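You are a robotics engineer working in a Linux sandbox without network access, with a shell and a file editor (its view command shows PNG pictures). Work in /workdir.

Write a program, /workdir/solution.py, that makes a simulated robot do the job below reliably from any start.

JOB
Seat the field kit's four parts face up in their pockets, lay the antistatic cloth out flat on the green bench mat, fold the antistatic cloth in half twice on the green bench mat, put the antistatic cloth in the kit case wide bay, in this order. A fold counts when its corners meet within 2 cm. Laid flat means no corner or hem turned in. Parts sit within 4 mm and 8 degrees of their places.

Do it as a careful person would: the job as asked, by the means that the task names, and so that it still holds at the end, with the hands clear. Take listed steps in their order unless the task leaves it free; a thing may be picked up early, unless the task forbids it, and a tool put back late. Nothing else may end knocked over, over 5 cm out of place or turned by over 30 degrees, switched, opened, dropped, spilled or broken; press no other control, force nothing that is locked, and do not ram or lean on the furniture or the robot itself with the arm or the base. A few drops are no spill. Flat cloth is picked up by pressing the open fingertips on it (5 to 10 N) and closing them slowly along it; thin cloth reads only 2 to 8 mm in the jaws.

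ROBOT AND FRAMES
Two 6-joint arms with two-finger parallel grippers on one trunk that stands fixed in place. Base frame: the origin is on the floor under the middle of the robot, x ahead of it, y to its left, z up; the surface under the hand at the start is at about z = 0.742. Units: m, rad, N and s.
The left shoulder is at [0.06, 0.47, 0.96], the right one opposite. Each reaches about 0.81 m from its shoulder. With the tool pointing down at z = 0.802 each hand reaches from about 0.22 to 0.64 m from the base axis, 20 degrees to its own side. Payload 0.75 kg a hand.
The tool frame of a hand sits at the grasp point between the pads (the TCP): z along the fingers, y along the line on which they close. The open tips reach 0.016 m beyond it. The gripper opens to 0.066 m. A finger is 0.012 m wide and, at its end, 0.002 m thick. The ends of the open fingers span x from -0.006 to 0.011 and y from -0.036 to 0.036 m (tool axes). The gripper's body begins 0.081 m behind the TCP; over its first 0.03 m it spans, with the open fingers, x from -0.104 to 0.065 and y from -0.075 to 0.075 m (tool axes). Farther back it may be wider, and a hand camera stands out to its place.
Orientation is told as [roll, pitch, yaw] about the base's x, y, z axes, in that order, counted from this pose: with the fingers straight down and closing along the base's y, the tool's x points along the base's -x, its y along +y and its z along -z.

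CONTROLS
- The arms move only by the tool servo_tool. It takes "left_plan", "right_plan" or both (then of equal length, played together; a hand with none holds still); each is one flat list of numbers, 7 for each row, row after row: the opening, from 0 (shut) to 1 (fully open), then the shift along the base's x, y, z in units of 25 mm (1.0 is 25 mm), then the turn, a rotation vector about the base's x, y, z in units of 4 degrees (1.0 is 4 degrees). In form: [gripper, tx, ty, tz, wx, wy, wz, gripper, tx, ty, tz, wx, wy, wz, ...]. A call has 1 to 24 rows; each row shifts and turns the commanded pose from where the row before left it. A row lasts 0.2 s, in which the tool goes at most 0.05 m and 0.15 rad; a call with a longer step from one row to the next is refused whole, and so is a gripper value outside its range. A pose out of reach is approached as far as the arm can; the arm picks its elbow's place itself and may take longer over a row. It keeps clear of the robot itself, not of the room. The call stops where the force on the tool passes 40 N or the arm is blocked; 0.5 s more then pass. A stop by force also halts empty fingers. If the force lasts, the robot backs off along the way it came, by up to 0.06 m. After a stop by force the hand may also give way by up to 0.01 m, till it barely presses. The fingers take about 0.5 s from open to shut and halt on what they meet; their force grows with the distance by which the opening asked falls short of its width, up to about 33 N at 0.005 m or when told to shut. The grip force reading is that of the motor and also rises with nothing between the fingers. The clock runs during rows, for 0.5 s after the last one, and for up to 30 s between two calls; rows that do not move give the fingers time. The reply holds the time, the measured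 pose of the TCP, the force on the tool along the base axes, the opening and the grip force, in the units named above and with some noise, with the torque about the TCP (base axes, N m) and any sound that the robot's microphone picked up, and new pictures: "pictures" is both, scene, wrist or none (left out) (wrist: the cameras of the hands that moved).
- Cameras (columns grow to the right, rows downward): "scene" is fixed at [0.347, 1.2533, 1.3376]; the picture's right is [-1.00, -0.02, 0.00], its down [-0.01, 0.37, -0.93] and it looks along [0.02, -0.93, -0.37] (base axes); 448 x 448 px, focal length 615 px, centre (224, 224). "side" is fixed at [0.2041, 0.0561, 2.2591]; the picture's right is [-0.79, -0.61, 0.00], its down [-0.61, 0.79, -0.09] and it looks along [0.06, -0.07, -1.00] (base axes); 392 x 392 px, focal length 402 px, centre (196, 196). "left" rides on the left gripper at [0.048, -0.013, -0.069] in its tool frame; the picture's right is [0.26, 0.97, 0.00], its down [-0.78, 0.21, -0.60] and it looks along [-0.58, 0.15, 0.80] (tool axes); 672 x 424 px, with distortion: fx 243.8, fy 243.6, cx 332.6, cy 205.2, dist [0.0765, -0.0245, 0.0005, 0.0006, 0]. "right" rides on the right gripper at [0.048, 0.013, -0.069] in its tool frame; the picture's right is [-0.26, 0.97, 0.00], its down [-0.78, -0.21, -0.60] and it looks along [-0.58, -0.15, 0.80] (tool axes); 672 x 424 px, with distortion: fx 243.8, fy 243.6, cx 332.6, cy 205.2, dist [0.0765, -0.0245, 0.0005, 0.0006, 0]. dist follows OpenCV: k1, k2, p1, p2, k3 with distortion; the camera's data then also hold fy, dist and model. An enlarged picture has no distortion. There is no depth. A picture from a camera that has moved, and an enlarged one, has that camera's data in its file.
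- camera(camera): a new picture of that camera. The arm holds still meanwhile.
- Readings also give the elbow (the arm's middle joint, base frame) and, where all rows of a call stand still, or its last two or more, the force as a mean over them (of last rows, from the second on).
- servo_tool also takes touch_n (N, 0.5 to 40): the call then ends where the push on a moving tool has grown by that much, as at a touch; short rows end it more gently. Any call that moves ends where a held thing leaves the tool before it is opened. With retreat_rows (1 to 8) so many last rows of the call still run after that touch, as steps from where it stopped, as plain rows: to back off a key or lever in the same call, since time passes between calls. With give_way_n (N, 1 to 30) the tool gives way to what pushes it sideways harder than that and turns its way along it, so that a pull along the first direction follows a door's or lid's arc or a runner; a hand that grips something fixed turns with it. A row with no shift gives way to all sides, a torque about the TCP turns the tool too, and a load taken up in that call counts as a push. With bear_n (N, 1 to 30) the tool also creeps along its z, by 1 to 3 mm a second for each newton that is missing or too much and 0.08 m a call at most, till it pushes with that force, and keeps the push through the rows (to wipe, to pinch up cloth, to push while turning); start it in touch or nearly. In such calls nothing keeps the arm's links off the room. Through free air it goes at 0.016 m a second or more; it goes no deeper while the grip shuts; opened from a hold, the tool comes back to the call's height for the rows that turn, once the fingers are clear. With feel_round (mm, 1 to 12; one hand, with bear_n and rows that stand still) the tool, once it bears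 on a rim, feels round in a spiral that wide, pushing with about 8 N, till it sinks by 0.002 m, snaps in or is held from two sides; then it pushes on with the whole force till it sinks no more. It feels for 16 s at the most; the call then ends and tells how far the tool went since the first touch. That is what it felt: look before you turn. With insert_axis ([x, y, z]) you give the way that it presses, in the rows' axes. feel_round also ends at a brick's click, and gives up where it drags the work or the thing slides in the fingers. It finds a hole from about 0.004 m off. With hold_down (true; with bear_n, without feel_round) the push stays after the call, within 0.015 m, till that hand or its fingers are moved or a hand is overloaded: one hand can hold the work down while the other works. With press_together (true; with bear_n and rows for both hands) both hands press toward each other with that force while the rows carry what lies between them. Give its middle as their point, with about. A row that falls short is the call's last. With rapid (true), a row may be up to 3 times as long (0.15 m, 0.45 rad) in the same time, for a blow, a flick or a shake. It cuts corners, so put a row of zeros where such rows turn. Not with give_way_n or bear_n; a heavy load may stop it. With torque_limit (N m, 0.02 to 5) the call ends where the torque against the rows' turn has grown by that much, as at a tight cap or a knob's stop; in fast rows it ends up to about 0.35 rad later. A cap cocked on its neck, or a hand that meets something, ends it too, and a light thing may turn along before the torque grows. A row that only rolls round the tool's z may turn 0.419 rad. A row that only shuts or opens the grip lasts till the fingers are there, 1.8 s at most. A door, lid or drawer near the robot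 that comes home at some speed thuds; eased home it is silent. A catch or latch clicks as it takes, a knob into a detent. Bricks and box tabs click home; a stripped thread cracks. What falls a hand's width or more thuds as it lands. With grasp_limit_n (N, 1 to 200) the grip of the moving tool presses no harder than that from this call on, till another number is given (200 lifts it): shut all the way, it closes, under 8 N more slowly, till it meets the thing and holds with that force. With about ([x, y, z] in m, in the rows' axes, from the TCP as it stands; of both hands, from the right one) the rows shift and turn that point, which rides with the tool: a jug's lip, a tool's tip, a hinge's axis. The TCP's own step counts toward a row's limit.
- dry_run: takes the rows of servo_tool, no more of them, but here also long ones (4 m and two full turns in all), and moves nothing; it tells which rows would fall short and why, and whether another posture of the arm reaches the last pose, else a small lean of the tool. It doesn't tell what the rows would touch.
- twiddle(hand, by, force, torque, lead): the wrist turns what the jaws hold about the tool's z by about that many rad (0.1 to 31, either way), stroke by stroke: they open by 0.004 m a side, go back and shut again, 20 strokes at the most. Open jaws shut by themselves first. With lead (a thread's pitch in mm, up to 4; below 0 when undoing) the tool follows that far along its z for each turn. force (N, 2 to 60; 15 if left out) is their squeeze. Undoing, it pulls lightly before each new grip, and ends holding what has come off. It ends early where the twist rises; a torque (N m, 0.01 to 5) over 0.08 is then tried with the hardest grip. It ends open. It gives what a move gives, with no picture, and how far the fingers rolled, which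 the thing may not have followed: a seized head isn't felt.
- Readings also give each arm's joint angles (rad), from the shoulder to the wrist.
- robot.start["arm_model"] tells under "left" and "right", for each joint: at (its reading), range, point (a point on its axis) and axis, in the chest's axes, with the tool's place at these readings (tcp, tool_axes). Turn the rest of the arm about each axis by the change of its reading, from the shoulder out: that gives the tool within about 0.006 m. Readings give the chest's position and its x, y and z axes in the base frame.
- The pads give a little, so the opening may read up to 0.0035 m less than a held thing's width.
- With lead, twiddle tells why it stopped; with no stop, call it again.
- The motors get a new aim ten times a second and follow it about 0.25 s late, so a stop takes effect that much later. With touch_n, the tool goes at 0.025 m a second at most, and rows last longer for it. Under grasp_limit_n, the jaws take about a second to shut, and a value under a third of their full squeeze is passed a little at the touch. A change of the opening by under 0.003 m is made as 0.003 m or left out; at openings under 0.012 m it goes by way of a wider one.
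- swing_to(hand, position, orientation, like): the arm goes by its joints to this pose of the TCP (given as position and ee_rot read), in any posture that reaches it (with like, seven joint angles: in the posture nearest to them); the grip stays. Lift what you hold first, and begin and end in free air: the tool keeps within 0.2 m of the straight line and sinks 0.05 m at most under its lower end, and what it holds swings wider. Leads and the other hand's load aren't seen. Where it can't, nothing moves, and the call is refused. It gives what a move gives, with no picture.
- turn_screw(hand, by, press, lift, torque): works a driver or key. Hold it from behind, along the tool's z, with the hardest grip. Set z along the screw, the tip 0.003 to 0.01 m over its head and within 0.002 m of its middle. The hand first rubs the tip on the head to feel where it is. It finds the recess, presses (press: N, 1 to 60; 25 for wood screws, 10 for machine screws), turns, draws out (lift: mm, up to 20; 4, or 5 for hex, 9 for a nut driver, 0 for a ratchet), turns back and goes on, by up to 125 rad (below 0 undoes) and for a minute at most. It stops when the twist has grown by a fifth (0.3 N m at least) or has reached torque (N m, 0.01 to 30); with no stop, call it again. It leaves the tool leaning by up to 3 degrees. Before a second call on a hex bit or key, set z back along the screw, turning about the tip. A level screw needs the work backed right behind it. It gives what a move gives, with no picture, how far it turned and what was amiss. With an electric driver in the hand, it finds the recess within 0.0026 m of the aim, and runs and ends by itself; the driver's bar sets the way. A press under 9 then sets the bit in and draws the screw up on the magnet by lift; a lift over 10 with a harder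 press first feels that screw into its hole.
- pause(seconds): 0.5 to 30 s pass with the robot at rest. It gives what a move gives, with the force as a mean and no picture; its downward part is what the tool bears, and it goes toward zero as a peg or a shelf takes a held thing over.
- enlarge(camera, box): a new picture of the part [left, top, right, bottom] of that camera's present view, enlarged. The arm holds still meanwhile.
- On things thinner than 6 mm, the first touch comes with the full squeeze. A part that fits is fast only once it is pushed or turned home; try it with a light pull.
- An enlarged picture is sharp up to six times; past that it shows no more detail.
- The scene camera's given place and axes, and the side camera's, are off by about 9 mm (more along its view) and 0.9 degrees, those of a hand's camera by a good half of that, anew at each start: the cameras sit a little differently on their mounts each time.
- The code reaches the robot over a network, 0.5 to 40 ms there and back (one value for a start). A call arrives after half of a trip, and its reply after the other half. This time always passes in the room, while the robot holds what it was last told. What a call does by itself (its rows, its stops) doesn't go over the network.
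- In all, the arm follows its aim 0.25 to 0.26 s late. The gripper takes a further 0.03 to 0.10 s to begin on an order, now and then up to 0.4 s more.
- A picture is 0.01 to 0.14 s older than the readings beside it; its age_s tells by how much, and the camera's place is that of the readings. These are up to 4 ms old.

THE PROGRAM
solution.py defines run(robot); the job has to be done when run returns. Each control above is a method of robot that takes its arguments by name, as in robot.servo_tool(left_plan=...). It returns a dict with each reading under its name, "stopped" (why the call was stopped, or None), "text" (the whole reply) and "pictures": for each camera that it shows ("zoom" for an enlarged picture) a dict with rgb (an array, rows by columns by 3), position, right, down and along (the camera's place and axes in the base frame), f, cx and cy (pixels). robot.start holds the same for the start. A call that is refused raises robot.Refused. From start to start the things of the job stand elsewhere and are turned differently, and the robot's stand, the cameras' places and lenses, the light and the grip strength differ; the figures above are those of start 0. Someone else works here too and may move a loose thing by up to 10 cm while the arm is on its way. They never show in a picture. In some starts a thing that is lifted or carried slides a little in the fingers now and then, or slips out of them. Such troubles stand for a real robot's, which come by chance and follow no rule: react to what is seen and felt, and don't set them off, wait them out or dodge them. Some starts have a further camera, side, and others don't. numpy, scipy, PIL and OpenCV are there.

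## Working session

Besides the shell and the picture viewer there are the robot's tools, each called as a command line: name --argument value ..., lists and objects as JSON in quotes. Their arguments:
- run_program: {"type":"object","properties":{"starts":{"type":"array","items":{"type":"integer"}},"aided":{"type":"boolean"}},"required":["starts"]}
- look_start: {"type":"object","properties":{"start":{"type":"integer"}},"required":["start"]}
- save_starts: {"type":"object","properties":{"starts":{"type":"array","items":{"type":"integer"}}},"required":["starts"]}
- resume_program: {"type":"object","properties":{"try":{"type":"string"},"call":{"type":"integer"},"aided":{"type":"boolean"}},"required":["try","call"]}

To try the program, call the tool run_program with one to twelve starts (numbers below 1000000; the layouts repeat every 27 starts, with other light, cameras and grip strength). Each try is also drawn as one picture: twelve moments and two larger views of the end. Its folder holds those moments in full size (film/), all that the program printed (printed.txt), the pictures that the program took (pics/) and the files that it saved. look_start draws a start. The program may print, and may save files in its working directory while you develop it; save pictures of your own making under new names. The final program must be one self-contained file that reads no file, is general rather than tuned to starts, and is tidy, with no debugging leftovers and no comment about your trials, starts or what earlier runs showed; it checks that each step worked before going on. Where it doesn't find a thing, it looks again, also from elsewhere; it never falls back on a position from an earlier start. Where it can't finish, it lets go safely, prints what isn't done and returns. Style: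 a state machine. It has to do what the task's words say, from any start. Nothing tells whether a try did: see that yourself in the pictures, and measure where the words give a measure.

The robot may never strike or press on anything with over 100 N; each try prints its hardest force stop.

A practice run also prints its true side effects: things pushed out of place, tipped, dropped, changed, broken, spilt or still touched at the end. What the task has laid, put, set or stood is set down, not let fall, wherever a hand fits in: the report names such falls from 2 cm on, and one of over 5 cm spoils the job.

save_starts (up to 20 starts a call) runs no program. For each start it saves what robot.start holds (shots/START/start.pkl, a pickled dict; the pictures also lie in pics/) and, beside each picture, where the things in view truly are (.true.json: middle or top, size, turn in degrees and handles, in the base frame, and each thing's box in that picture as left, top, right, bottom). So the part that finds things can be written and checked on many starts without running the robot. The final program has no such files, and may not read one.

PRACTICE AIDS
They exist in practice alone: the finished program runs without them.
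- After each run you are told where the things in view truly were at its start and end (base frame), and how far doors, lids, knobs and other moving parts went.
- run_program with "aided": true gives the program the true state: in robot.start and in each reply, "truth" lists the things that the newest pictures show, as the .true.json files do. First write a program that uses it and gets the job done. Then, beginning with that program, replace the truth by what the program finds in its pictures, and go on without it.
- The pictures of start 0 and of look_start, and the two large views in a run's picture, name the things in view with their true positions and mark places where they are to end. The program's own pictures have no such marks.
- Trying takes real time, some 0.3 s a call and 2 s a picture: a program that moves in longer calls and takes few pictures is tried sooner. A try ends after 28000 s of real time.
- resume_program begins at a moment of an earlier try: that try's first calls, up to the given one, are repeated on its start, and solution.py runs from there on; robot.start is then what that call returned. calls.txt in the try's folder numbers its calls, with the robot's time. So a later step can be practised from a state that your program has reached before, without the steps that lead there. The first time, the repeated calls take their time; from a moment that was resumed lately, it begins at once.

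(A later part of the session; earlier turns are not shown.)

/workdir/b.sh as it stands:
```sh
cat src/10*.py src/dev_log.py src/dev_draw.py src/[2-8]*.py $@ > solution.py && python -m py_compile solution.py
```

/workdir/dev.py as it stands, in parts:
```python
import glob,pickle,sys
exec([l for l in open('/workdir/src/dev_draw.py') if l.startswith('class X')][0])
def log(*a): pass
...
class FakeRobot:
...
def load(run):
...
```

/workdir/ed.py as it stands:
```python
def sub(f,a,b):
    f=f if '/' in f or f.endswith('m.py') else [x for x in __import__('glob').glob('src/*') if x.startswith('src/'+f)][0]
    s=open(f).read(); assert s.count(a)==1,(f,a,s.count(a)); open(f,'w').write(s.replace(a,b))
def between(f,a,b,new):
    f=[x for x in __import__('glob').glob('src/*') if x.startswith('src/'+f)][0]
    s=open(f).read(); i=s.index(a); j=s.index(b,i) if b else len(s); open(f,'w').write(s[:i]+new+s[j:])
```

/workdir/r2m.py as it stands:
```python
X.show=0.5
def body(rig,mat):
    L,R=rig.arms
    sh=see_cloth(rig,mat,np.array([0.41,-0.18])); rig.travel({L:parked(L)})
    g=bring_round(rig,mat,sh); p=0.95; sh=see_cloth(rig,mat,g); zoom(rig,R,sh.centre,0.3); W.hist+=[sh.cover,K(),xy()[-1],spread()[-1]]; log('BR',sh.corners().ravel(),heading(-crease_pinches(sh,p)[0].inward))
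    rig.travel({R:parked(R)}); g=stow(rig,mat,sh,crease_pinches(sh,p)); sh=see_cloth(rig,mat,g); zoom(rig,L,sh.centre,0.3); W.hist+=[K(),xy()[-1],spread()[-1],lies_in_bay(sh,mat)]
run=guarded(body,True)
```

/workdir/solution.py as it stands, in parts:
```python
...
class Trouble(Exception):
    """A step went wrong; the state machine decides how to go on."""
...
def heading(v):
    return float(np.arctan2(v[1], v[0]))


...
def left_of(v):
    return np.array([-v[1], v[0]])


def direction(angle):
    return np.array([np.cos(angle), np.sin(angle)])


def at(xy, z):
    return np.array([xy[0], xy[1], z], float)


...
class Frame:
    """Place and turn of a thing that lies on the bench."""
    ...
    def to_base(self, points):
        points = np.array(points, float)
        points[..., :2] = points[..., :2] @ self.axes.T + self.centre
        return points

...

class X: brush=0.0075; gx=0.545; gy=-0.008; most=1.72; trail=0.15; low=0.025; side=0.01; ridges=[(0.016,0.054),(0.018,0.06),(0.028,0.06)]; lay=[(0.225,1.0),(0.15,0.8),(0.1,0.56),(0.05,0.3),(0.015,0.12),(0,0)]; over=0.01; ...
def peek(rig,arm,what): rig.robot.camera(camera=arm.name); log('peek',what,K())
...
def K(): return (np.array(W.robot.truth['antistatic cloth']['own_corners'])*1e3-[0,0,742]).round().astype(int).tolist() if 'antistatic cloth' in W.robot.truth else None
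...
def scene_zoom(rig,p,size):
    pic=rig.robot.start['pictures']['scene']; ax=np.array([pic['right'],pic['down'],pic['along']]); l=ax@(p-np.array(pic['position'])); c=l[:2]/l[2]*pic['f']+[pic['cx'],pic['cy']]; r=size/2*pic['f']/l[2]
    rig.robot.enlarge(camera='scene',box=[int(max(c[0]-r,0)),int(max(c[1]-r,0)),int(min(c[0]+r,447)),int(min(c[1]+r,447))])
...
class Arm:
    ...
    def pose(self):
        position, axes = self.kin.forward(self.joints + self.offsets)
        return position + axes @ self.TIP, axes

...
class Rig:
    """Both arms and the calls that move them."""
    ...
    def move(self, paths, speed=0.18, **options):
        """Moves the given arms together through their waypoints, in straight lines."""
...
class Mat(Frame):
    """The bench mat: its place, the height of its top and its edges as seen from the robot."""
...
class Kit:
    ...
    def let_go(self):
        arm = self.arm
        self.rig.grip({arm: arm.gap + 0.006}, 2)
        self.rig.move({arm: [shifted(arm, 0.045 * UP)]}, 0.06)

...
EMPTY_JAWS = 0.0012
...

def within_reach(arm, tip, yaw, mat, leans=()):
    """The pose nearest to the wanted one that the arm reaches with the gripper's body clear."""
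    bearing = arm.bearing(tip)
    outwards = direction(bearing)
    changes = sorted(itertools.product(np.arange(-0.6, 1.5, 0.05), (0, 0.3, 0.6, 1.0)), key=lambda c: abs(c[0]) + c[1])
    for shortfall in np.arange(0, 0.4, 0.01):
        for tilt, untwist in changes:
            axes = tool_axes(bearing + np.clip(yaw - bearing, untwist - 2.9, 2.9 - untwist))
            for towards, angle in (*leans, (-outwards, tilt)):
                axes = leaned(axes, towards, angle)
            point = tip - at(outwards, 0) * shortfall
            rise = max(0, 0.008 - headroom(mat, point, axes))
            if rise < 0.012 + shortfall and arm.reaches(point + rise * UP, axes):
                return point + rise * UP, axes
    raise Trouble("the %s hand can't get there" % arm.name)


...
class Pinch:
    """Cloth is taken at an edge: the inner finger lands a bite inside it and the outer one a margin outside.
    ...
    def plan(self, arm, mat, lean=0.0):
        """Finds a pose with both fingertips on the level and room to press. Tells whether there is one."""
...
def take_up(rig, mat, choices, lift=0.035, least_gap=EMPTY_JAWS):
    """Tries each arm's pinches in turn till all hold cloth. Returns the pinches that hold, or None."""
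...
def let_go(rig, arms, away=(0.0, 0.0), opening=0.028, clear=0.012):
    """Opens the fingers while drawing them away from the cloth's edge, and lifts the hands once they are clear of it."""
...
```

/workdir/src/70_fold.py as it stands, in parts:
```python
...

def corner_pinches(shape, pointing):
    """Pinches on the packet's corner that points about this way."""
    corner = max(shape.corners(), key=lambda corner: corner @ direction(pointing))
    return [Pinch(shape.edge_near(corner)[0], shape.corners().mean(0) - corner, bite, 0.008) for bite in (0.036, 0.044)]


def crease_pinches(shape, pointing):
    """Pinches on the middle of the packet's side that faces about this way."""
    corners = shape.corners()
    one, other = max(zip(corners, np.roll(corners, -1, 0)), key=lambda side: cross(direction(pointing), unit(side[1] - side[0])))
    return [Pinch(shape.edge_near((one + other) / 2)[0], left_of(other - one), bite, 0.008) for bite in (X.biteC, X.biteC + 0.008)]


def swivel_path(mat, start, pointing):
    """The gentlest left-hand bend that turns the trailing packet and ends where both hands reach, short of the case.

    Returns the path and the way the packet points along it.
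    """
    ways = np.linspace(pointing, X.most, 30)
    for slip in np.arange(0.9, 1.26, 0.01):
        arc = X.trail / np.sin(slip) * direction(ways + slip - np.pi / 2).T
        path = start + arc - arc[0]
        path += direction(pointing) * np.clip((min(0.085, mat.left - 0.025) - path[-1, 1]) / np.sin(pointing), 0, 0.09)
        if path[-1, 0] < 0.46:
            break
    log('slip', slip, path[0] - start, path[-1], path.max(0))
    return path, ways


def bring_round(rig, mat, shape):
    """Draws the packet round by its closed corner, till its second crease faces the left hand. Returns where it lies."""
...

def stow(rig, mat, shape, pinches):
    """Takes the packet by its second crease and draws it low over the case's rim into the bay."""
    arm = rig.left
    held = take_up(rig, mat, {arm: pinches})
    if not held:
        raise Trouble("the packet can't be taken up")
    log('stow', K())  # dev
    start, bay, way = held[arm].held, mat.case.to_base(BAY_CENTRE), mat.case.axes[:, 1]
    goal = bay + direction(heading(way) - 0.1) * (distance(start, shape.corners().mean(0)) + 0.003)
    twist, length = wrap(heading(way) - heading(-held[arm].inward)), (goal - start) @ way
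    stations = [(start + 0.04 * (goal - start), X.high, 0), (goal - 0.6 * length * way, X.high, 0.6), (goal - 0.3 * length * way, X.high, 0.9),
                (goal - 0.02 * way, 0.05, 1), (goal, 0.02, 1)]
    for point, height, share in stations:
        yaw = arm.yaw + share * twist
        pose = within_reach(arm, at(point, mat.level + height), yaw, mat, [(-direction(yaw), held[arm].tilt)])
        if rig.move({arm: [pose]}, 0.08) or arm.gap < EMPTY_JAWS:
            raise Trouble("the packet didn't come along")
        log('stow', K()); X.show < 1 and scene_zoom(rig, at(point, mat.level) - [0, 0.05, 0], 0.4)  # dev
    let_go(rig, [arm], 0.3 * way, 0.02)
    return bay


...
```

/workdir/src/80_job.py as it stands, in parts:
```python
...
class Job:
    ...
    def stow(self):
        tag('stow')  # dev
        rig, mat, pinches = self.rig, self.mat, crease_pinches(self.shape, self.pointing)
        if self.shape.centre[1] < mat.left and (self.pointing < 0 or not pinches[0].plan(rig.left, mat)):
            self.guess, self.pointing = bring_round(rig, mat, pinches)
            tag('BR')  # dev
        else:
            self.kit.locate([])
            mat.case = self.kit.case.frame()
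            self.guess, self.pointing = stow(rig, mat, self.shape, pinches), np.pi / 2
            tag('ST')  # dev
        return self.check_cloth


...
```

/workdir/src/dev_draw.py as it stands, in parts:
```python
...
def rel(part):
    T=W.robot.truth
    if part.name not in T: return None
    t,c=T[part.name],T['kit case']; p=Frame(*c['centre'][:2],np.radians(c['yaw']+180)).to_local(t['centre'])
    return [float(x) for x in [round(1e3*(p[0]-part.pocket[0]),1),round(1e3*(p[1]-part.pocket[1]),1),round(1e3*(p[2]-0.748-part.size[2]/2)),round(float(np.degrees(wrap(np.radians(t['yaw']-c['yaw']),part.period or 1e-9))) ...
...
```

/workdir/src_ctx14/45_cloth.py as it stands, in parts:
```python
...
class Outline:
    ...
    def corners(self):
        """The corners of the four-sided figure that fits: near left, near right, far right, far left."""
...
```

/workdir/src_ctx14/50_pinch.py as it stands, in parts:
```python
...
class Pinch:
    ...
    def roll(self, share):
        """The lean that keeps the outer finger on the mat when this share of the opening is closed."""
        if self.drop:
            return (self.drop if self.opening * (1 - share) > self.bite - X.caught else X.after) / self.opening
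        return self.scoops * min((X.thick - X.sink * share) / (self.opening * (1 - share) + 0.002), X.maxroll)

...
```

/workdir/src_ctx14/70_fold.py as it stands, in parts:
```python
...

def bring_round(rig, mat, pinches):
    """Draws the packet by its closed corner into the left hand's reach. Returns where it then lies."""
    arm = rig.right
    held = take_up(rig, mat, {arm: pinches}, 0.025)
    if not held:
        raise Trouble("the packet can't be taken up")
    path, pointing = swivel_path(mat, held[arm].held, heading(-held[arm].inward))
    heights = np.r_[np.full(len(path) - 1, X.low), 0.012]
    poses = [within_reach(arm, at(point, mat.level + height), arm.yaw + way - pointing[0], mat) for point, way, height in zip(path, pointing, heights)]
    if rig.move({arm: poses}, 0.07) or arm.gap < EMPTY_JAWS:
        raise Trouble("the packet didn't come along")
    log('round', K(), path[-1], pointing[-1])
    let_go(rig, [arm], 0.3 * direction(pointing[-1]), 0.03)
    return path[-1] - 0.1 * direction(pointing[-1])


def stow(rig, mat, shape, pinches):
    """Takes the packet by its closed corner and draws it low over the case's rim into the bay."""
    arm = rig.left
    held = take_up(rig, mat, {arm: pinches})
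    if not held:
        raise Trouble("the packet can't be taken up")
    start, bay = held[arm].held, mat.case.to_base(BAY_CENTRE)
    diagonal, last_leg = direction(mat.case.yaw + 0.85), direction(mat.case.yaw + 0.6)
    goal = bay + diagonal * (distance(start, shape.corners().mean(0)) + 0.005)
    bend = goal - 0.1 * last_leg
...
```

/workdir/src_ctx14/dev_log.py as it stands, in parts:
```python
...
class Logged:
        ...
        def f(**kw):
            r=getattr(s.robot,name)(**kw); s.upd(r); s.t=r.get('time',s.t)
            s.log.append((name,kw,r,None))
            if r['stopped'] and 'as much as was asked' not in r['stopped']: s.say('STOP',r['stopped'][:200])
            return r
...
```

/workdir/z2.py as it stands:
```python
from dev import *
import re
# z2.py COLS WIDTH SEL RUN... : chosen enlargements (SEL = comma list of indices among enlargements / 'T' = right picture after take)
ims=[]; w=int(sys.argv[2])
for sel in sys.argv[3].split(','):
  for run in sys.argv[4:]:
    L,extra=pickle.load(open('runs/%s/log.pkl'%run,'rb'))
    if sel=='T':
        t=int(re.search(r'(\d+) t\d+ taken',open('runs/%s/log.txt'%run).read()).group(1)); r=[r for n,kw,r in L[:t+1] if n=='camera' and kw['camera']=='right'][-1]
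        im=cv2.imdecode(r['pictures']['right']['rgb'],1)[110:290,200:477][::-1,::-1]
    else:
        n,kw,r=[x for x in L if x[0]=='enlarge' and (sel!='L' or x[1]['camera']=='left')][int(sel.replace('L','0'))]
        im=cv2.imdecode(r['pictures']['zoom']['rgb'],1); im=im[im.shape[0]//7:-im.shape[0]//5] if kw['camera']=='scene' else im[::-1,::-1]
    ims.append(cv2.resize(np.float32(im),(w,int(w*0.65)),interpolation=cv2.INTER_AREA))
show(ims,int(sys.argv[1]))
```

View /workdir/v/a.png

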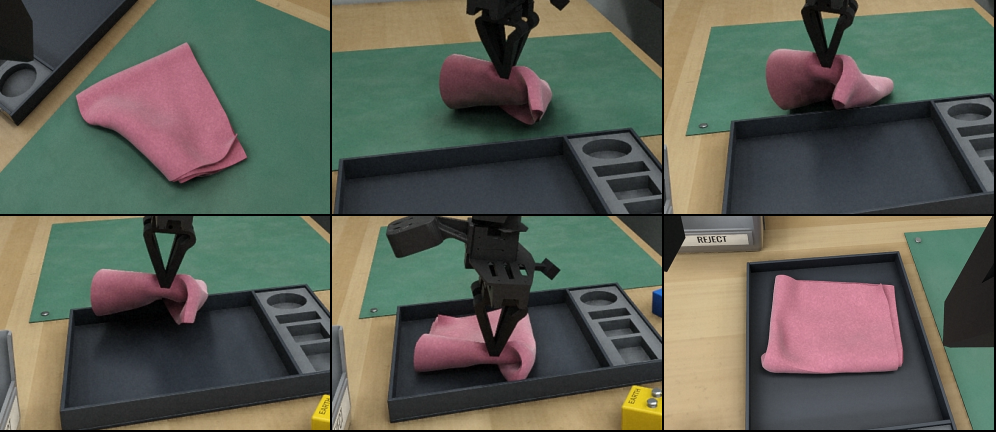

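```bash
cd /workdir && cp src/70_fold.py fold_H.txt && python - <<'EOF'
from ed import *
between('70','def corner_pinches','def crease_pinches','')
between('70','def swivel_path','def stow(','''def bring_round(rig, mat, pinches):
    """Raises the packet's second crease and swings it round towards the left hand. Returns where the packet then lies.

    The packet turns about a point near its inner rear corner, so that all of it is drawn and none is pushed.
    """
    arm = rig.right
    held = take_up(rig, mat, {arm: pinches}, 0.025)
    if not held:
        raise Trouble("the packet can't be taken up")
    start, inward = held[arm].held, held[arm].inward
    pivot = start + 0.147 * inward - X.pivot * left_of(inward)
    ways = np.linspace(heading(-inward), X.most, 25)
    stations = [(way, 0.13, X.low) for way in ways] + [(X.most, 0.145, 0.035), (X.most, 0.152, 0.012)]
    poses = [within_reach(arm, at(pivot + ahead * direction(way) - X.pivot * left_of(direction(way)), mat.level + height),
                          arm.yaw + way - ways[0], mat, [(left_of(direction(way)), X.bank * (height > 0.02))], direction(way))
             for way, ahead, height in stations]
    for part in (poses[:8], poses[8:16], poses[16:25], poses[25:]):
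        if rig.move({arm: part}, 0.07) or arm.gap < EMPTY_JAWS:
            raise Trouble("the packet didn't come along")
        log('round', K(), part[-1][0], arm.pose()[0], arm.pose()[1][:, 2]); X.show < 1 and scene_zoom(rig, at(pivot, mat.level + 0.03), 0.4)  # dev
    let_go(rig, [arm], 0.3 * direction(X.most), 0.03)
    return poses[-1][0][:2] - 0.06 * direction(X.most)


''')
sub('50','def within_reach(arm, tip, yaw, mat, leans=()):','def within_reach(arm, tip, yaw, mat, leans=(), forwards=None):')
sub('50','(*leans, (-outwards, tilt))','(*leans, (-(outwards if forwards is None else forwards), tilt))')
sub('dev_draw','most=1.72; trail=0.15; low=0.025','most=1.25; pivot=0.055; bank=0.15; low=0.06')
sub('70','direction(heading(way) - 0.1)','direction(heading(way) - 0.05)')
sub('r2m.py','bring_round(rig,mat,sh); p=0.95','bring_round(rig,mat,crease_pinches(sh,-1.57)); p=1.25')
EOF
sh b.sh res.py r2m.py && python chk.py; cat > t_.py <<'EOF'
from dev import *
import solution
L,extra=pickle.load(open('runs/072_start4/log.pkl','rb'))
rig=Rig(FakeRobot(dict(L[0][2]))); mat=Mat(*extra['mat']); mat.case=Frame(*mat.to_base([0.028,0.362]),mat.yaw)
arm=rig.right
for px in (0.42,0.465):
  for way in np.linspace(-1.57,1.25,8):
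    p=at(np.array([px,-0.1])+0.14*direction(way)-0.055*left_of(direction(way)),0.78)
    t,a=within_reach(arm,p,way+1.57,mat,[(left_of(direction(way)),0.15)],direction(way))
    print('%.2f'%way,p.round(3),(t-p).round(3),'pitch %.2f left %.2f'%(a[:2,2]@direction(way),a[:2,2]@left_of(direction(way))))
  pin=Pinch(p[:2]+0.035*direction(way),-direction(way),0.032,0.008); print(pin.plan(rig.left,mat),pin.tilt,pin.yaw,heading(-pin.closing))
EOF
python t_.py
```

```text
unused: ['glance', 'peek', 'run']
X missing set()
-1.57 [ 0.365 -0.24   0.78 ] [0. 0. 0.] pitch 0.00 left -0.15
-1.17 [ 0.424 -0.25   0.78 ] [0. 0. 0.] pitch 0.00 left -0.15
-0.76 [ 0.483 -0.237  0.78 ] [0. 0. 0.] pitch 0.00 left -0.15
-0.36 [ 0.532 -0.201  0.78 ] [0. 0. 0.] pitch 0.00 left -0.15
0.04 [ 0.562 -0.149  0.78 ] [0. 0. 0.] pitch 0.20 left -0.15
0.44 [ 0.57  -0.089  0.78 ] [0. 0. 0.] pitch 0.29 left -0.15
0.85 [ 0.554 -0.032  0.78 ] [0. 0. 0.] pitch 0.34 left -0.15
1.25 [0.516 0.016 0.78 ] [0. 0. 0.] pitch 0.34 left -0.15
True 0.35000000000000003 -0.32079632679489667 1.25
-1.57 [ 0.41 -0.24  0.78] [0. 0. 0.] pitch 0.00 left -0.15
-1.17 [ 0.469 -0.25   0.78 ] [0. 0. 0.] pitch 0.00 left -0.15
-0.76 [ 0.528 -0.237  0.78 ] [0. 0. 0.] pitch 0.00 left -0.15
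-0.36 [ 0.577 -0.201  0.78 ] [0. 0. 0.] pitch 0.20 left -0.15
0.04 [ 0.607 -0.149  0.78 ] [0. 0. 0.] pitch 0.39 left -0.15
0.44 [ 0.615 -0.089  0.78 ] [0. 0. 0.] pitch 0.47 left -0.15
0.85 [ 0.599 -0.032  0.78 ] [0. 0. 0.] pitch 0.52 left -0.15
1.25 [0.561 0.016 0.78 ] [0. 0. 0.] pitch 0.52 left -0.15
True 0.5 -0.32079632679489667 1.25
```

```bash
cd /workdir && python - <<'EOF'
from ed import *
sub('70','[(left_of(direction(way)), X.bank','[(-left_of(direction(way)), X.bank')
EOF
sh b.sh res.py r2m.py
```

```text
(no output)
```

resume_program --try "072_start4" --call 350 --aided true

```text
start 4: the program ran to its end; ended at 552 s after 114 calls; force stops 0; side effects: none; picture: runs/082_start4/film.png
truly, at the start (base frame, m): strap tester middle [0.316, 0.225, 0.757], turned 111.0 degrees; earthing block middle [0.443, 0.462, 0.759], turned -124.0 degrees; fuse pack middle [0.331, 0.481, 0.757], turned 179.0 degrees; cord reel middle [0.303, 0.305, 0.756], turned 123.0 degrees; antistatic cloth middle [0.511, -0.452, 0.757], its own corners [[0.38, -0.437, 0.741], [0.513, -0.388, 0.741], [0.569, -0.545, 0.741], [0.492, -0.563, 0.741]], 27% lying open; green bench mat top [0.5, -0.09, 0.742], turned -90.0 degrees; kit case wide bay top [0.565, 0.272, 0.744], turned -90.0 degrees; kit case middle [0.528, 0.272, 0.753], turned -180.0 degrees
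truly, at the end (base frame, m): strap tester middle [0.316, 0.225, 0.757], turned 111.0 degrees; earthing block middle [0.443, 0.462, 0.759], turned -124.0 degrees; fuse pack middle [0.331, 0.481, 0.757], turned 179.0 degrees; cord reel middle [0.303, 0.305, 0.756], turned 123.0 degrees; antistatic cloth middle [0.571, 0.265, 0.748], its own corners [[0.65, 0.181, 0.75], [0.652, 0.18, 0.745], [0.656, 0.207, 0.765], [0.652, 0.18, 0.752]], 26% lying open; green bench mat top [0.5, -0.09, 0.742], turned -90.0 degrees; kit case wide bay top [0.565, 0.272, 0.744], turned -90.0 degrees; kit case middle [0.528, 0.272, 0.753], turned -180.0 degrees
552.0 0.24958011081240608 [[628, -104, 6], [631, -104, 1], [639, -78, 21], [632, -103, 8]] 28 34 [[650, 181, 8], [652, 180, 3], [656, 207, 23], [652, 180, 10]] 27 34 True
```

```bash
cd /workdir && cut -c1-200 runs/082_start4/log.txt | grep -v STATE | grep -v "^ " | tail -22; python z2.py 4 300 0,1,2,4,5,7,9,10 082_start4
```

```text
10 t438 SEEN 1 heap 0.25 0.26 [[325, -93, 6], [323, -93, 1], [328, -122, 20], [323, -92, 8]] [93, 95, 96, 98]
23 t455 STOP stopped in row 1 (right hand): the held thing left the tool; the commanded pose is now the measured one
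32 t469 slid right 0.0008 0.0181 0.02 across -0.0004 5 0.002 0.0318 [5, 7, 10, 14, 17, 18]
34 t471 P right scoop 0.032 tilt 0.05 0.0027 OK
35 t476 round [[372, -206, 7], [370, -207, 1], [392, -229, 22], [370, -208, 9]] [ 0.5207 -0.2201  0.8033] [ 0.5201 -0.219   0.8036] [ 0.0905  0.1209 -0.9885]
37 t479 round [[501, -240, 7], [501, -242, 1], [534, -237, 21], [504, -242, 9]] [ 0.6031 -0.1208  0.8033] [ 0.6023 -0.1231  0.7893] [ 0.2268  0.2045 -0.9522]
39 t484 round [[628, -104, 7], [631, -105, 1], [639, -74, 20], [632, -102, 9]] [0.5584 0.0157 0.8033] [0.5601 0.0183 0.8142] [ 0.0648  0.7401 -0.6693]
41 t485 round [[628, -104, 7], [631, -104, 1], [639, -74, 21], [632, -103, 8]] [0.5654 0.0366 0.7553] [0.5631 0.0384 0.7573] [ 0.2213  0.6852 -0.6939]
46 t492 SHORT out of reach, : row 19 (row 19: joint 5 at its end (1 is at the shoulder); short by 0.023 m and 0.122 rad)
54 t497 SEEN 2 heap 0.25 0.26 [[628, -104, 6], [631, -104, 1], [639, -78, 21], [632, -103, 8]] [88, 94, 102, 108]
57 t498 BR [ 0.5013  0.0875  0.4604 -0.0761  0.6375 -0.1069  0.665   0.0701] 1.4644
84 t528 slid left 0.0028 0.0188 0.02 across 0.0024 5 0.002 0.0333 [5, 5, 8, 11, 16, 19]
86 t530 P left scoop 0.032 tilt 0.50 0.0031 OK
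86 t530 stow [[628, -106, 6], [631, -104, 1], [641, -82, 20], [631, -106, 8]]
87 t532 stow [[635, -83, 6], [638, -81, 1], [647, -60, 20], [638, -82, 7]]
89 t534 stow [[647, 39, 5], [649, 41, 1], [655, 63, 20], [650, 40, 7]]
91 t536 stow [[648, 111, 4], [650, 113, 1], [656, 128, 28], [651, 110, 7]]
93 t537 stow [[650, 177, 8], [652, 177, 3], [656, 204, 23], [652, 177, 10]]
95 t538 stow [[650, 181, 8], [652, 181, 3], [657, 208, 23], [652, 181, 10]]
111 t551 SEEN 3 heap 0.27 0.26 [[650, 181, 8], [652, 180, 3], [656, 207, 23], [652, 180, 10]] [91, 97, 97, 110]
114 t552 bay? -0.0041 1.0
114 t552 real 239.7832
```

View /workdir/v/a.png

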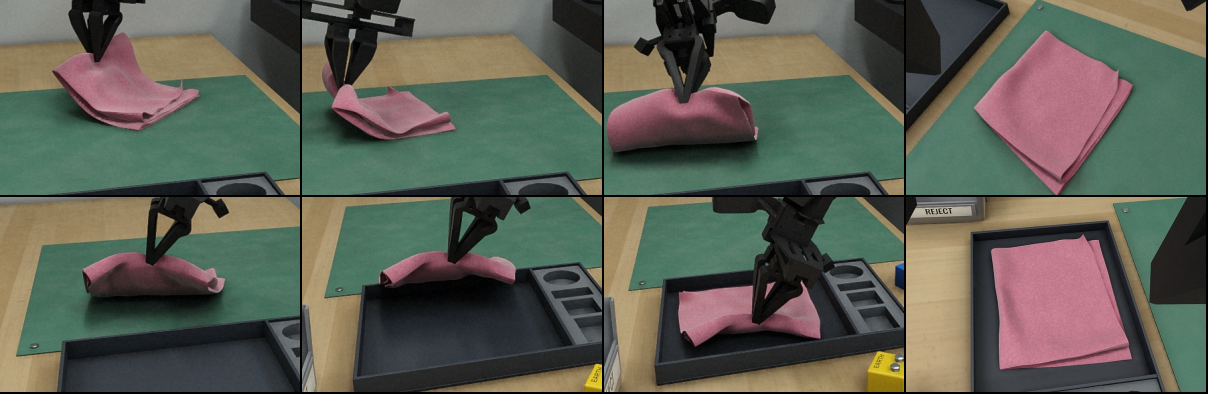

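```bash
cd /workdir && python - <<'EOF'
from ed import *
sub('70','''    pivot = start + 0.147 * inward - X.pivot * left_of(inward)
''','''    pivot = start + 0.147 * inward - X.pivot * left_of(inward)
    pivot[1] = min(pivot[1], mat.left - 0.175)
''')
sub('70','shape.corners().mean(0)) + 0.003)','shape.corners().mean(0)) + 0.008)')
sub('80','''self.guess, self.pointing = bring_round(rig, mat, pinches)''','''self.guess, self.pointing = bring_round(rig, mat, pinches), 1.4''')
EOF
cat fo.py; python fo.py 076 27 28 30 31 32 34 36 37 38; python fo.py 075 $(ls runs | grep ^075 | sed 's/.*start//')
```

```text
import sys,re,glob,numpy as np
# fo.py RUN starts... : compact fold report; corners ordered L1 L2 (left bottom, top) L4 L3 (right bottom, top)
def Ks(l): 
    m=re.search(r'\[\[.*?\]\]',l); return np.array(eval(m.group(0))) if m else None
for st in sys.argv[2:]:
    print('==',st); order=None
    for l in open('runs/%s_start%s/log.txt'%(sys.argv[1],st)):
        w=l.split()
        if len(w)<3: continue
        nums=lambda i:np.array(re.findall(r'\[([^\[\]]*)\]',l)[i].split(),float)
        if w[2]=='SEEN': flat=Ks(l)
        if w[2]=='held':
            near=np.argsort(flat[:,0]); order=[max(near[2:],key=lambda i:flat[i,1]),max(near[:2],key=lambda i:flat[i,1]),min(near[2:],key=lambda i:flat[i,1]),min(near[:2],key=lambda i:flat[i,1])]
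            print('flat z',flat[order,2],'held',re.sub(r'\s+','',''.join(re.findall(r'array\((.*?)\)',l))))
        def pair(k): k=k[order]; return 'L%s z%d,%d R%s z%d,%d'%(((k[1]-k[0])*[1,-1,0])[:2].tolist(),k[0,2],k[1,2],(k[3]-k[2])[:2].tolist(),k[2,2],k[3,2])
        def rel(k): k=k[order]; return ' '.join(str((q-k[0]*[1,1,0]).tolist()).replace(' ','') for q in k[[1,3,2]])
        if w[2]=='layers':
            a=nums(0); s='%s[%.0f,%.0f]'%(w[3][0],a[2]-a[0],a[3]-a[1])
            if w[3]=='left': first=s
            else: print('  see',first,s,'true',pair(Ks(l)).replace(', ',','))
        if w[2]=='rub': print('    rub',w[3][0],nums(0).round().astype(int),nums(1)[:2].round().astype(int),'dz%.0f'%nums(3)[2],end='' if w[3]=='left' else '\n')
        if w[2]=='overhang': print('  over',w[3][:5])
        if w[2]=='taken': k=Ks(l)[order]; print('  taken',(k[3]-k[2]).tolist(),'z',k[2,2],end='')
        if w[2] in('open',) or w[2:4] in(['RES','F2'],['RES','BR'],['RES','ST']): print(' ',w[2] if w[2]!='RES' else w[3],rel(Ks(l)),end='\n' if w[2]=='RES' else '')
== 27
flat z [ 6  1 14  1] held [-0.0021,-0.0148][-0.0014,0.0158]
  see l[0,10] r[0,0] true L[-3,6] z1,2 R[-1,-5] z1,2
    rub l [10  0] [12  0] dz-12    rub r [10  0] [10  1] dz-13
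  see l[12,5] r[10,0] true L[11,5] z1,3 R[9,-3] z1,4
    rub l [-7  9] [-7  8] dz-13    rub r [-5  6] [-2  8] dz-13
  see l[6,0] r[6,4] true L[3,-3] z1,2 R[2,4] z1,4
  over 0.000
  taken [-8, 1, 13] z 22  open [1,1,4] [6,-8,9] [13,-24,15]  F2 [0,1,5] [6,-7,7] [7,-15,17]
  BR [-1,0,5] [5,11,8] [12,15,17]
  ST [-2,1,36] [-7,26,15] [0,31,20]
== 28
flat z [1 1 1 2] held [-0.0038,-0.0181][0.0015,0.0139]
  see l[16,8] r[14,0] true L[11,13] z1,3 R[13,-10] z1,4
    rub l [-11  12] [-10  12] dz-14    rub r [-10  10] [-8 10] dz-13
  see l[6,0] r[2,1] true L[3,1] z1,3 R[-1,0] z1,4
    rub r [10  0] [10  2] dz-13
  see l[8,0] r[9,0] true L[3,4] z1,3 R[10,-4] z1,5
    rub l [-4  3] [-2  2] dz-14    rub r [-6  1] [-6  2] dz-13
  see l[4,0] r[2,3] true L[1,1] z1,3 R[-1,-1] z1,4
  over 0.000
  taken [-13, 2, 6] z 31  open [0,-4,3] [4,3,3] [6,-6,8]  F2 [0,-4,3] [4,3,3] [6,1,7]
  BR [2,4,3] [-5,7,4] [-1,9,7]
  ST [2,3,5] [-2,7,6] [6,2,8]
== 30
flat z [6 1 6 1] held [-0.0011,-0.0142][0.0075,0.0159]
  see l[0,4] r[0,0] true L[-2,3] z1,1 R[-1,-5] z2,3
    rub l [10  0] [11 -1] dz-11    rub r [10  0] [10  1] dz-15
  see l[8,3] r[8,0] true L[8,2] z1,3 R[7,-5] z5,2
  over 0.008
  taken [15, 17, 26] z 5    rub l [10  0] [12  0] dz-11  open [0,-29,7] [20,-15,5] [2,-281,33]  F2 [-3,-32,5] [19,-19,4] [-3,-289,36]
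flat z [2 6 2 7] held [-0.005,-0.018][0.0019,0.0156]
  see l[13,0] r[5,11] true L[15,-10] z4,7 R[-1,16] z7,13
    rub l [-10  -9] [ -9 -10] dz-13    rub r [ -1 -11] [  1 -12] dz-15
  see l[7,3] r[1,4] true L[3,2] z3,10 R[-1,5] z7,16
  over 0.012
  taken [-2, 1, 2] z 31  open [2,0,4] [5,-2,13] [4,-9,18]  F2 [3,0,4] [5,-1,10] [4,-7,13]
  BR [0,3,3] [2,7,11] [8,6,13]
  ST [-2,3,6] [0,7,13] [5,4,15]
== 31
flat z [3 1 3 1] held [-0.005,-0.0128][0.003,0.0122]
  see l[1,18] r[20,0] true L[-8,21] z1,2 R[30,-22] z1,-1
    rub l [10 -1] [ 9 -2] dz-11  see l[12,14] r[22,0] true L[4,17] z1,3 R[29,-19] z1,0
    rub l [-4 19] [-8 17] dz-12    rub r [-17  18] [-16  18] dz-13
  see l[6,0] r[6,4] true L[-2,1] z1,2 R[7,-2] z1,3
  over -0.00
  taken [3, 3, 0] z 27    rub l [10 -1] [ 8 -4] dz-8  open [3,-2,3] [12,-1,4] [-7,-10,8]  F2 [3,-2,3] [12,-1,4] [-7,-10,8]
  BR [1,4,3] [-3,13,4] [13,-2,8]
  ST [1,9,5] [0,18,6] [11,-4,9]
== 32
flat z [ 1  1 11  3] held [-0.0012,-0.0203][0.0026,0.0174]
  see l[0,0] r[0,3] true L[-6,-18] z16,11 R[-4,-8] z5,18
    rub l [10  0] [11 -1] dz-13    rub r [10  0] [11  1] dz-14
  see l[12,0] r[8,0] true L[-1,-19] z18,19 R[6,-7] z1,12
    rub l [-9  3] [-7  5] dz-14    rub r [-4  1] [-3  1] dz-14
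  see l[5,0] r[3,0] true L[1,-4] z13,15 R[-3,-5] z1,13
  over 0.001
  taken [-8, 4, 17] z 20  open [-1,-3,6] [3,-3,9] [10,-20,16]  F2 [-1,-3,6] [3,-3,7] [4,-11,17]
  BR [2,1,7] [0,10,9] [7,16,17]
  ST [-1,0,24] [-4,10,15] [5,17,20]
== 34
flat z [ 1  1 14  5] held [-0.001,-0.0191][0.0012,0.0185]
  see l[9,11] r[25,0] true L[2,18] z7,5 R[29,-12] z1,8
    rub l [-1 16] [-4 14] dz-15    rub r [-20  15] [-20  17] dz-13
  see l[1,0] r[3,7] true L[-1,2] z4,6 R[0,9] z1,12
    rub l [10 -1] [ 8 -4] dz-13    rub r [10 -1] [10  1] dz-13
  see l[10,0] r[9,6] true L[10,5] z5,3 R[7,6] z1,12
    rub l [-7 -3] [-7 -3] dz-15    rub r [-5 -5] [-6 -5] dz-13
  see l[0,0] r[0,0] true L[-5,6] z5,3 R[-2,3] z2,13
  over -0.01
  taken [-15, 6, 17] z 14    rub l [10 -1] [ 9 -4] dz-11    rub l [10 -1] [13 -2] dz-11    rub l [-8  2] [-6  2] dz-12  open [-2,-13,6] [-13,-23,6] [0,-30,19]  F2 [-3,-12,5] [-13,-21,4] [-6,-21,17]
  BR [12,5,5] [26,6,4] [23,9,16]
== 36
flat z [ 6 11  1  1] held [-0.0057,-0.02][-0.0041,0.0214]
  see l[31,6] r[41,0] true L[31,11] z1,11 R[47,-5] z1,1
    rub l [-22  11] [-19  13] dz-13    rub r [-34   9] [-32  10] dz-14
  see l[8,0] r[8,8] true L[10,-5] z1,15 R[6,10] z1,3
    rub l [-4 -6] [-2 -6] dz-14    rub r [-4 -8] [-4 -7] dz-14
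  see l[0,0] r[0,3] true L[0,1] z1,17 R[-3,3] z1,2
  over 0.008
  taken [-6, 4, 21] z 17    rub l [10  0] [ 9 -2] dz-10  open [5,1,4] [-8,-5,4] [-1,-20,15]  F2 [5,1,4] [-8,-5,4] [-1,-20,15]
  BR [-2,6,5] [7,-4,5] [20,7,15]
  ST [-4,12,11] [1,11,11] [17,20,19]
== 37
flat z [1 3 2 3] held [-0.0012,-0.0135][-0.0017,0.0148]
  see l[0,3] r[0,0] true L[-5,2] z1,4 R[0,-3] z1,6
    rub l [10  0] [11  0] dz-13    rub r [10  0] [10  1] dz-14
  see l[10,3] r[8,3] true L[8,2] z1,5 R[9,-2] z2,5
    rub l [-6  4] [-4  4] dz-13    rub r [-3  1] [-3  1] dz-14
  see l[6,0] r[2,3] true L[4,0] z1,4 R[1,-1] z1,5
  over 0.003
  taken [-1, 2, 19] z 18  open [2,-2,3] [10,3,3] [12,-15,14]  F2 [2,-2,3] [10,3,3] [8,-8,15]
  BR [1,4,4] [-7,11,4] [6,14,14]
  ST [1,1,16] [-6,28,8] [7,28,17]
== 38
flat z [19  1 10  4] held [-0.0052,-0.0164][0.0015,0.0171]
  see l[10,0] r[2,10] true L[-2,-23] z1,1 R[-4,12] z1,10
    rub r [10  0] [9 2] dz-13
  see l[11,0] r[10,8] true L[-3,-21] z1,1 R[6,8] z1,9
    rub l [-7 -7] [-6 -7] dz-14    rub r [-6 -9] [-6 -9] dz-14
  see l[6,0] r[2,0] true L[-12,-13] z1,3 R[-2,1] z1,11
  over 0.006
  taken [0, 5, 4] z 31  open [-14,14,1] [-10,14,8] [-11,8,17]  F2 [-12,15,1] [-9,14,5] [-10,10,12]
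  BR [-9,-14,2] [-11,-5,6] [-7,-2,9]
  ST [-5,6,4] [-7,25,7] [-2,26,12]
== 1
flat z [20  1  5  1] held [-0.0031,-0.0198][-0.0005,0.0139]
  see l[44,0] r[8,20] true L[64,-29] z1,1 R[1,36] z0,4
    rub l [-40 -21] [-39 -21] dz-13    rub r [  2 -22] [  3 -24] dz-13
  see l[14,3] r[10,0] true L[17,-4] z1,4 R[3,8] z1,3
    rub l [-11   6] [-9  7] dz-13    rub r [-5  4] [-4  4] dz-13
  see l[8,0] r[0,6] true L[8,-9] z1,6 R[-5,13] z1,2
  over 0.013
  taken [-11, -2, 4] z 22  open [-3,0,3] [-10,-1,7] [-3,-6,8]  F2 [-3,0,3] [-10,-1,7] [-3,-6,8]
  BR [3,-1,3] [6,-6,8] [9,2,8]
  ST [2,1,6] [3,-4,12] [7,1,12]
== 11
flat z [6 3 1 5] held [-0.0054,-0.0173][-0.0004,0.0139]
  see l[10,0] r[0,9] true L[8,-11] z1,8 R[-2,7] z9,11
    rub r [10  0] [10  2] dz-13
  see l[11,0] r[6,7] true L[8,-9] z1,10 R[8,4] z11,9
    rub l [-7 -5] [-9 -6] dz-13    rub r [-2 -7] [-1 -6] dz-13
  see l[0,0] r[0,2] true L[-6,-2] z1,7 R[1,0] z10,12
  over 0.002
  taken [2, 4, 3] z 30  open [-6,-1,4] [1,1,4] [-1,-6,7]  F2 [-6,-1,4] [1,2,4] [0,-5,7]
  BR [3,-3,4] [-2,3,4] [5,4,6]
  ST [-2,1,13] [-6,5,13] [0,3,14]
== 12
flat z [2 4 4 2] held [0.002,-0.0121][0.0007,0.0143]
  see l[2,4] r[0,0] true L[0,4] z4,7 R[-3,-2] z0,2
    rub l [10  0] [ 9 -3] dz-10    rub r [10  0] [10  1] dz-14
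  see l[10,4] r[6,0] true L[7,6] z4,6 R[6,-3] z0,3
    rub l [-6  8] [-5  8] dz-12    rub r [-2  6] [-2  4] dz-14
  see l[5,0] r[3,3] true L[2,-1] z5,5 R[0,2] z0,3
  over 0.005
  taken [-8, 2, 18] z 19  open [1,0,6] [8,5,6] [11,-14,16]  F2 [1,0,6] [8,6,5] [5,-7,16]
  BR [0,2,4] [-7,7,4] [8,7,16]
  ST [-2,2,7] [-12,17,6] [2,13,16]
== 16
flat z [ 1 14 16  3] held [-0.0038,-0.0228][-0.0042,0.0177]
  see l[25,0] r[26,3] true L[30,5] z1,14 R[27,1] z1,5
    rub l [-19   1] [-18   2] dz-11    rub r [-19  -1] [-21  -1] dz-13
  see l[0,0] r[4,0] true L[1,3] z1,13 R[1,1] z1,4
    rub l [10 -1] [ 9 -3] dz-10  see l[8,0] r[4,2] true L[11,3] z1,14 R[1,3] z1,4
  over -0.00
  taken [2, 9, 6] z 27  open [5,-4,8] [4,-3,10] [1,-9,17]  F2 [5,-3,6] [4,-2,8] [0,-8,13]
  BR [-1,7,6] [1,7,8] [10,6,9]
  ST [-2,5,8] [-4,4,10] [3,1,14]
== 17
flat z [ 6  1 15  3] held [-0.0001,-0.0185][-0.0009,0.0182]
  see l[3,3] r[0,3] true L[-2,3] z1,1 R[-5,-1] z0,6
    rub l [10  0] [10 -1] dz-12    rub r [10  0] [9 2] dz-14
  see l[11,3] r[6,3] true L[10,4] z1,5 R[4,-2] z-1,8
    rub l [-8  3] [-7  5] dz-13    rub r [-2  1] [-1  0] dz-14
  see l[4,0] r[3,3] true L[0,0] z1,2 R[-2,1] z-1,7
  over 0.005
  taken [-13, 2, 15] z 20  open [-4,-2,1] [5,-3,10] [15,-20,17]  F2 [-4,-1,1] [5,-3,10] [9,-9,18]
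  BR [1,-1,3] [2,9,9] [7,15,18]
== 19
flat z [11  1  1  1] held [-0.0014,-0.0151][-0.0033,0.0183]
  see l[1,13] r[25,0] true L[-8,17] z1,2 R[27,-19] z6,3
    rub l [10 -1] [14  0] dz-12  see l[16,13] r[26,0] true L[10,16] z1,5 R[27,-17] z10,6
    rub l [-8 19] [-10  17] dz-14    rub r [-20  18] [-20  20] dz-14
  see l[6,0] r[4,4] true L[3,0] z1,3 R[0,4] z5,6
  over -0.00
  taken [6, 4, 0] z 34  open [0,-1,3] [5,-3,9] [-7,-11,8]  F2 [-2,0,2] [5,-1,6] [-8,-9,5]
  BR [0,-2,2] [-1,4,6] [12,-4,6]
  ST [-2,4,4] [-6,17,6] [3,5,8]
== 20
flat z [1 1 2 1] held [-0.0025,-0.0137][-0.0007,0.0192]
  see l[16,0] r[15,0] true L[10,-4] z12,4 R[17,2] z4,1
    rub l [-11   3] [-12   4] dz-12    rub r [-10   1] [-11   1] dz-14
  see l[4,0] r[0,0] true L[-3,-3] z6,10 R[3,2] z-1,1
  over 0.015
  taken [4, -2, 12] z 30  open [-19,-12,1] [-15,-4,13] [-18,-21,12]  F2 [-19,-12,1] [-15,-4,12] [-19,-21,10]
  BR [18,-16,1] [11,-12,15] [28,-12,10]
  ST [15,-13,3] [7,-8,14] [27,-13,12]
== 3
flat z [1 1 1 1] held [-0.0027,-0.0163][-0.0055,0.0162]
  see l[0,4] r[25,0] true L[14,5] z4,4 R[28,-6] z1,5
    rub l [10 -1] [8 0] dz-12  see l[16,0] r[28,3] true L[10,1] z4,4 R[30,0] z1,5
    rub l [-9  0] [-9  0] dz-13    rub r [-23  -1] [-24  -1] dz-14
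  see l[0,0] r[6,4] true L[-7,3] z4,3 R[5,0] z1,3
  over 0.004
  taken [16, -3, 21] z 19  open [-21,-13,4] [-5,3,9] [-14,-19,16]  F2 [-21,-13,1] [-4,3,6] [-13,-17,10]
  BR [20,-16,1] [-1,-3,6] [22,-6,9]
== 4
flat z [5 1 3 6] held [-0.0016,-0.0181][-0.0018,0.017]
  see l[0,8] r[12,0] true L[-6,13] z1,1 R[17,-9] z1,5
    rub l [10  0] [10 -2] dz-13  see l[10,4] r[12,0] true L[9,9] z1,3 R[13,-2] z1,5
    rub l [-6  8] [-5  8] dz-14    rub r [-7  6] [-5  8] dz-13
  see l[5,0] r[4,6] true L[3,1] z1,3 R[2,6] z1,4
  over 0.003
  taken [-1, 3, 1] z 30  open [-1,-2,2] [0,-8,7] [-2,-10,13]  F2 [-1,-2,2] [0,-8,6] [-2,-9,8]
  BR [2,2,3] [8,11,6] [10,10,8]
  ST [-2,2,40] [-7,15,28] [-8,17,28]
  ST [-3,2,3] [-5,22,10] [-8,22,12]
  ST [-9,-3,1] [-42,10,1] [-47,-11,1]
== 6
flat z [1 1 2 1] held [-0.0012,-0.0145][-0.0017,0.0157]
  see l[0,6] r[0,0] true L[-4,5] z1,2 R[-1,-4] z1,2
    rub l [10  0] [11  0] dz-12    rub r [10  0] [10  2] dz-14
  see l[12,0] r[7,0] true L[9,2] z1,3 R[8,-2] z1,2
    rub l [-8  4] [-8  6] dz-13    rub r [-3  2] [-1  1] dz-14
  see l[7,0] r[3,3] true L[1,-2] z1,2 R[1,1] z1,3
  over 0.004
  taken [3, 10, 9] z 25  open [-2,-4,2] [-1,-4,5] [-10,-13,10]  F2 [-2,-4,2] [-1,-4,5] [-10,-13,10]
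  BR [5,-1,2] [5,-1,5] [18,-4,11]
  ST [1,-1,4] [-4,9,7] [9,8,15]
== 8
flat z [1 7 7 4] held [0.0009,-0.0162][-0.0001,0.0172]
  see l[0,5] r[2,2] true L[2,11] z3,11 R[-20,-27] z4,9
    rub l [10  0] [10 -2] dz-12    rub r [10  0] [9 2] dz-14
  see l[8,6] r[6,2] true L[10,13] z5,11 R[-14,-28] z3,13
  over 0.009
  taken [-22, -13, 23] z 10  open [8,-9,13] [9,-7,16] [33,-36,8]  F2 [6,-7,12] [8,-6,12] [33,-36,8]
  BR [3,10,12] [2,12,12] [19,47,8]
  ST [2,6,31] [-7,8,17] [18,36,7]
== 9
flat z [ 1  2 15  2] held [0.0021,-0.0204][0.0002,0.0174]
  see l[0,6] r[0,0] true L[-5,5] z1,4 R[-2,-6] z1,2
    rub l [10  0] [11 -2] dz-11    rub r [10  0] [9 1] dz-14
  see l[8,6] r[5,0] true L[10,6] z1,4 R[6,-5] z1,1
    rub l [-4 11] [-4 10] dz-13    rub r [-1  9] [-1  8] dz-14
  see l[6,0] r[0,4] true L[3,-4] z1,4 R[-3,3] z1,2
  over 0.006
  taken [-6, 1, 18] z 19  open [0,0,3] [2,-2,5] [11,-17,14]  F2 [0,0,3] [2,-2,5] [6,-9,18]
  BR [1,0,3] [2,4,5] [7,10,18]
  ST [-1,2,40] [-7,5,20] [-1,14,23]
```

```bash
cd /workdir && cat > af.py <<'EOF'
import sys,re,glob,numpy as np
# af.py RUN starts: camera's check of the packet against the truth (along, in) relative to the seen outline corner
def Ks(l):
    m=re.search(r'\[\[.*?\]\]',l); return np.array(eval(m.group(0))) if m else None
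for st in sys.argv[2:]:
    for l in open('runs/%s_start%s/log.txt'%(sys.argv[1],st)):
        w=l.split()
        if len(w)<3: continue
        nums=lambda i:np.array(re.findall(r'\[([^\[\]]*)\]',l)[i].split(),float)
        if w[2]=='SEEN': flat=Ks(l)
        if w[2]=='held':
            near=np.argsort(flat[:,0]); order=[max(near[2:],key=lambda i:flat[i,1]),max(near[:2],key=lambda i:flat[i,1]),min(near[:2],key=lambda i:flat[i,1]),min(near[2:],key=lambda i:flat[i,1])]
        if w[2]=='layers': last=(nums(0),nums(1)*1e3,nums(2))
        if w[2]=='AFTER': a=last
        if w[2:4]==['RES','F2']:
            k=Ks(l)[order]; f,c,up=a; across=np.array([up[1],-up[0]]); rel=np.c_[(k[:,:2]-c)@up-f[0],(k[:,:2]-c)@across-f[1],k[:,2]].round().astype(int)
            d=np.linalg.norm(k[:,None,:2]-k[:,:2],axis=-1).max(); cs=np.array(eval(re.findall(r'\[\[.*?\]\]',l)[1]))
            print(st,'seen top',(f[2:]-f[:2]).round().astype(int),'LB,LT,RT,RB',str(rel.tolist()).replace(' ',''),'spread %.0f'%d,'sides',np.linalg.norm(cs-np.roll(cs,-1,0),axis=1).round().astype(int))
EOF
python af.py 076 27 28 30 31 32 34 36 37 38; python z2.py 3 400 L 076_start27 076_start28 076_start31 076_start34 076_start36 076_start38
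```

```text
27 seen top [ 7 14] LB,LT,RT,RB [[8,2,1],[8,1,5],[14,8,7],[16,16,17]] spread 17 sides [172 174 175 177]
28 seen top [4 8] LB,LT,RT,RB [[0,10,1],[0,14,3],[4,7,3],[6,9,7]] spread 8 sides [168 179 174 176]
30 seen top [19  0] LB,LT,RT,RB [[0,-16,1],[-3,16,5],[19,2,4],[3,273,36]] spread 289 sides [316 187 182 177]
30 seen top [ 8 13] LB,LT,RT,RB [[-4,-8,2],[-1,-8,4],[1,-7,10],[0,-1,13]] spread 8 sides [168 172 172 172]
31 seen top [ 0 17] LB,LT,RT,RB [[5,1,1],[8,3,3],[17,1,4],[-1,11,8]] spread 21 sides [171 177 170 175]
32 seen top [ 4 10] LB,LT,RT,RB [[1,-2,5],[0,1,6],[4,1,7],[6,9,17]] spread 12 sides [171 172 171 168]
34 seen top [ 0 11] LB,LT,RT,RB [[2,3,5],[0,15,5],[-9,25,4],[-2,24,17]] spread 25 sides [174 169 170 167]
36 seen top [0 8] LB,LT,RT,RB [[14,-4,1],[19,-5,4],[6,1,4],[13,16,15]] spread 22 sides [169 173 172 177]
37 seen top [ 4 10] LB,LT,RT,RB [[4,2,1],[6,4,3],[14,-1,3],[12,10,15]] spread 11 sides [170 176 172 174]
38 seen top [ 8 10] LB,LT,RT,RB [[12,14,1],[-1,-1,1],[2,0,5],[2,4,12]] spread 19 sides [174 176 170 178]
```

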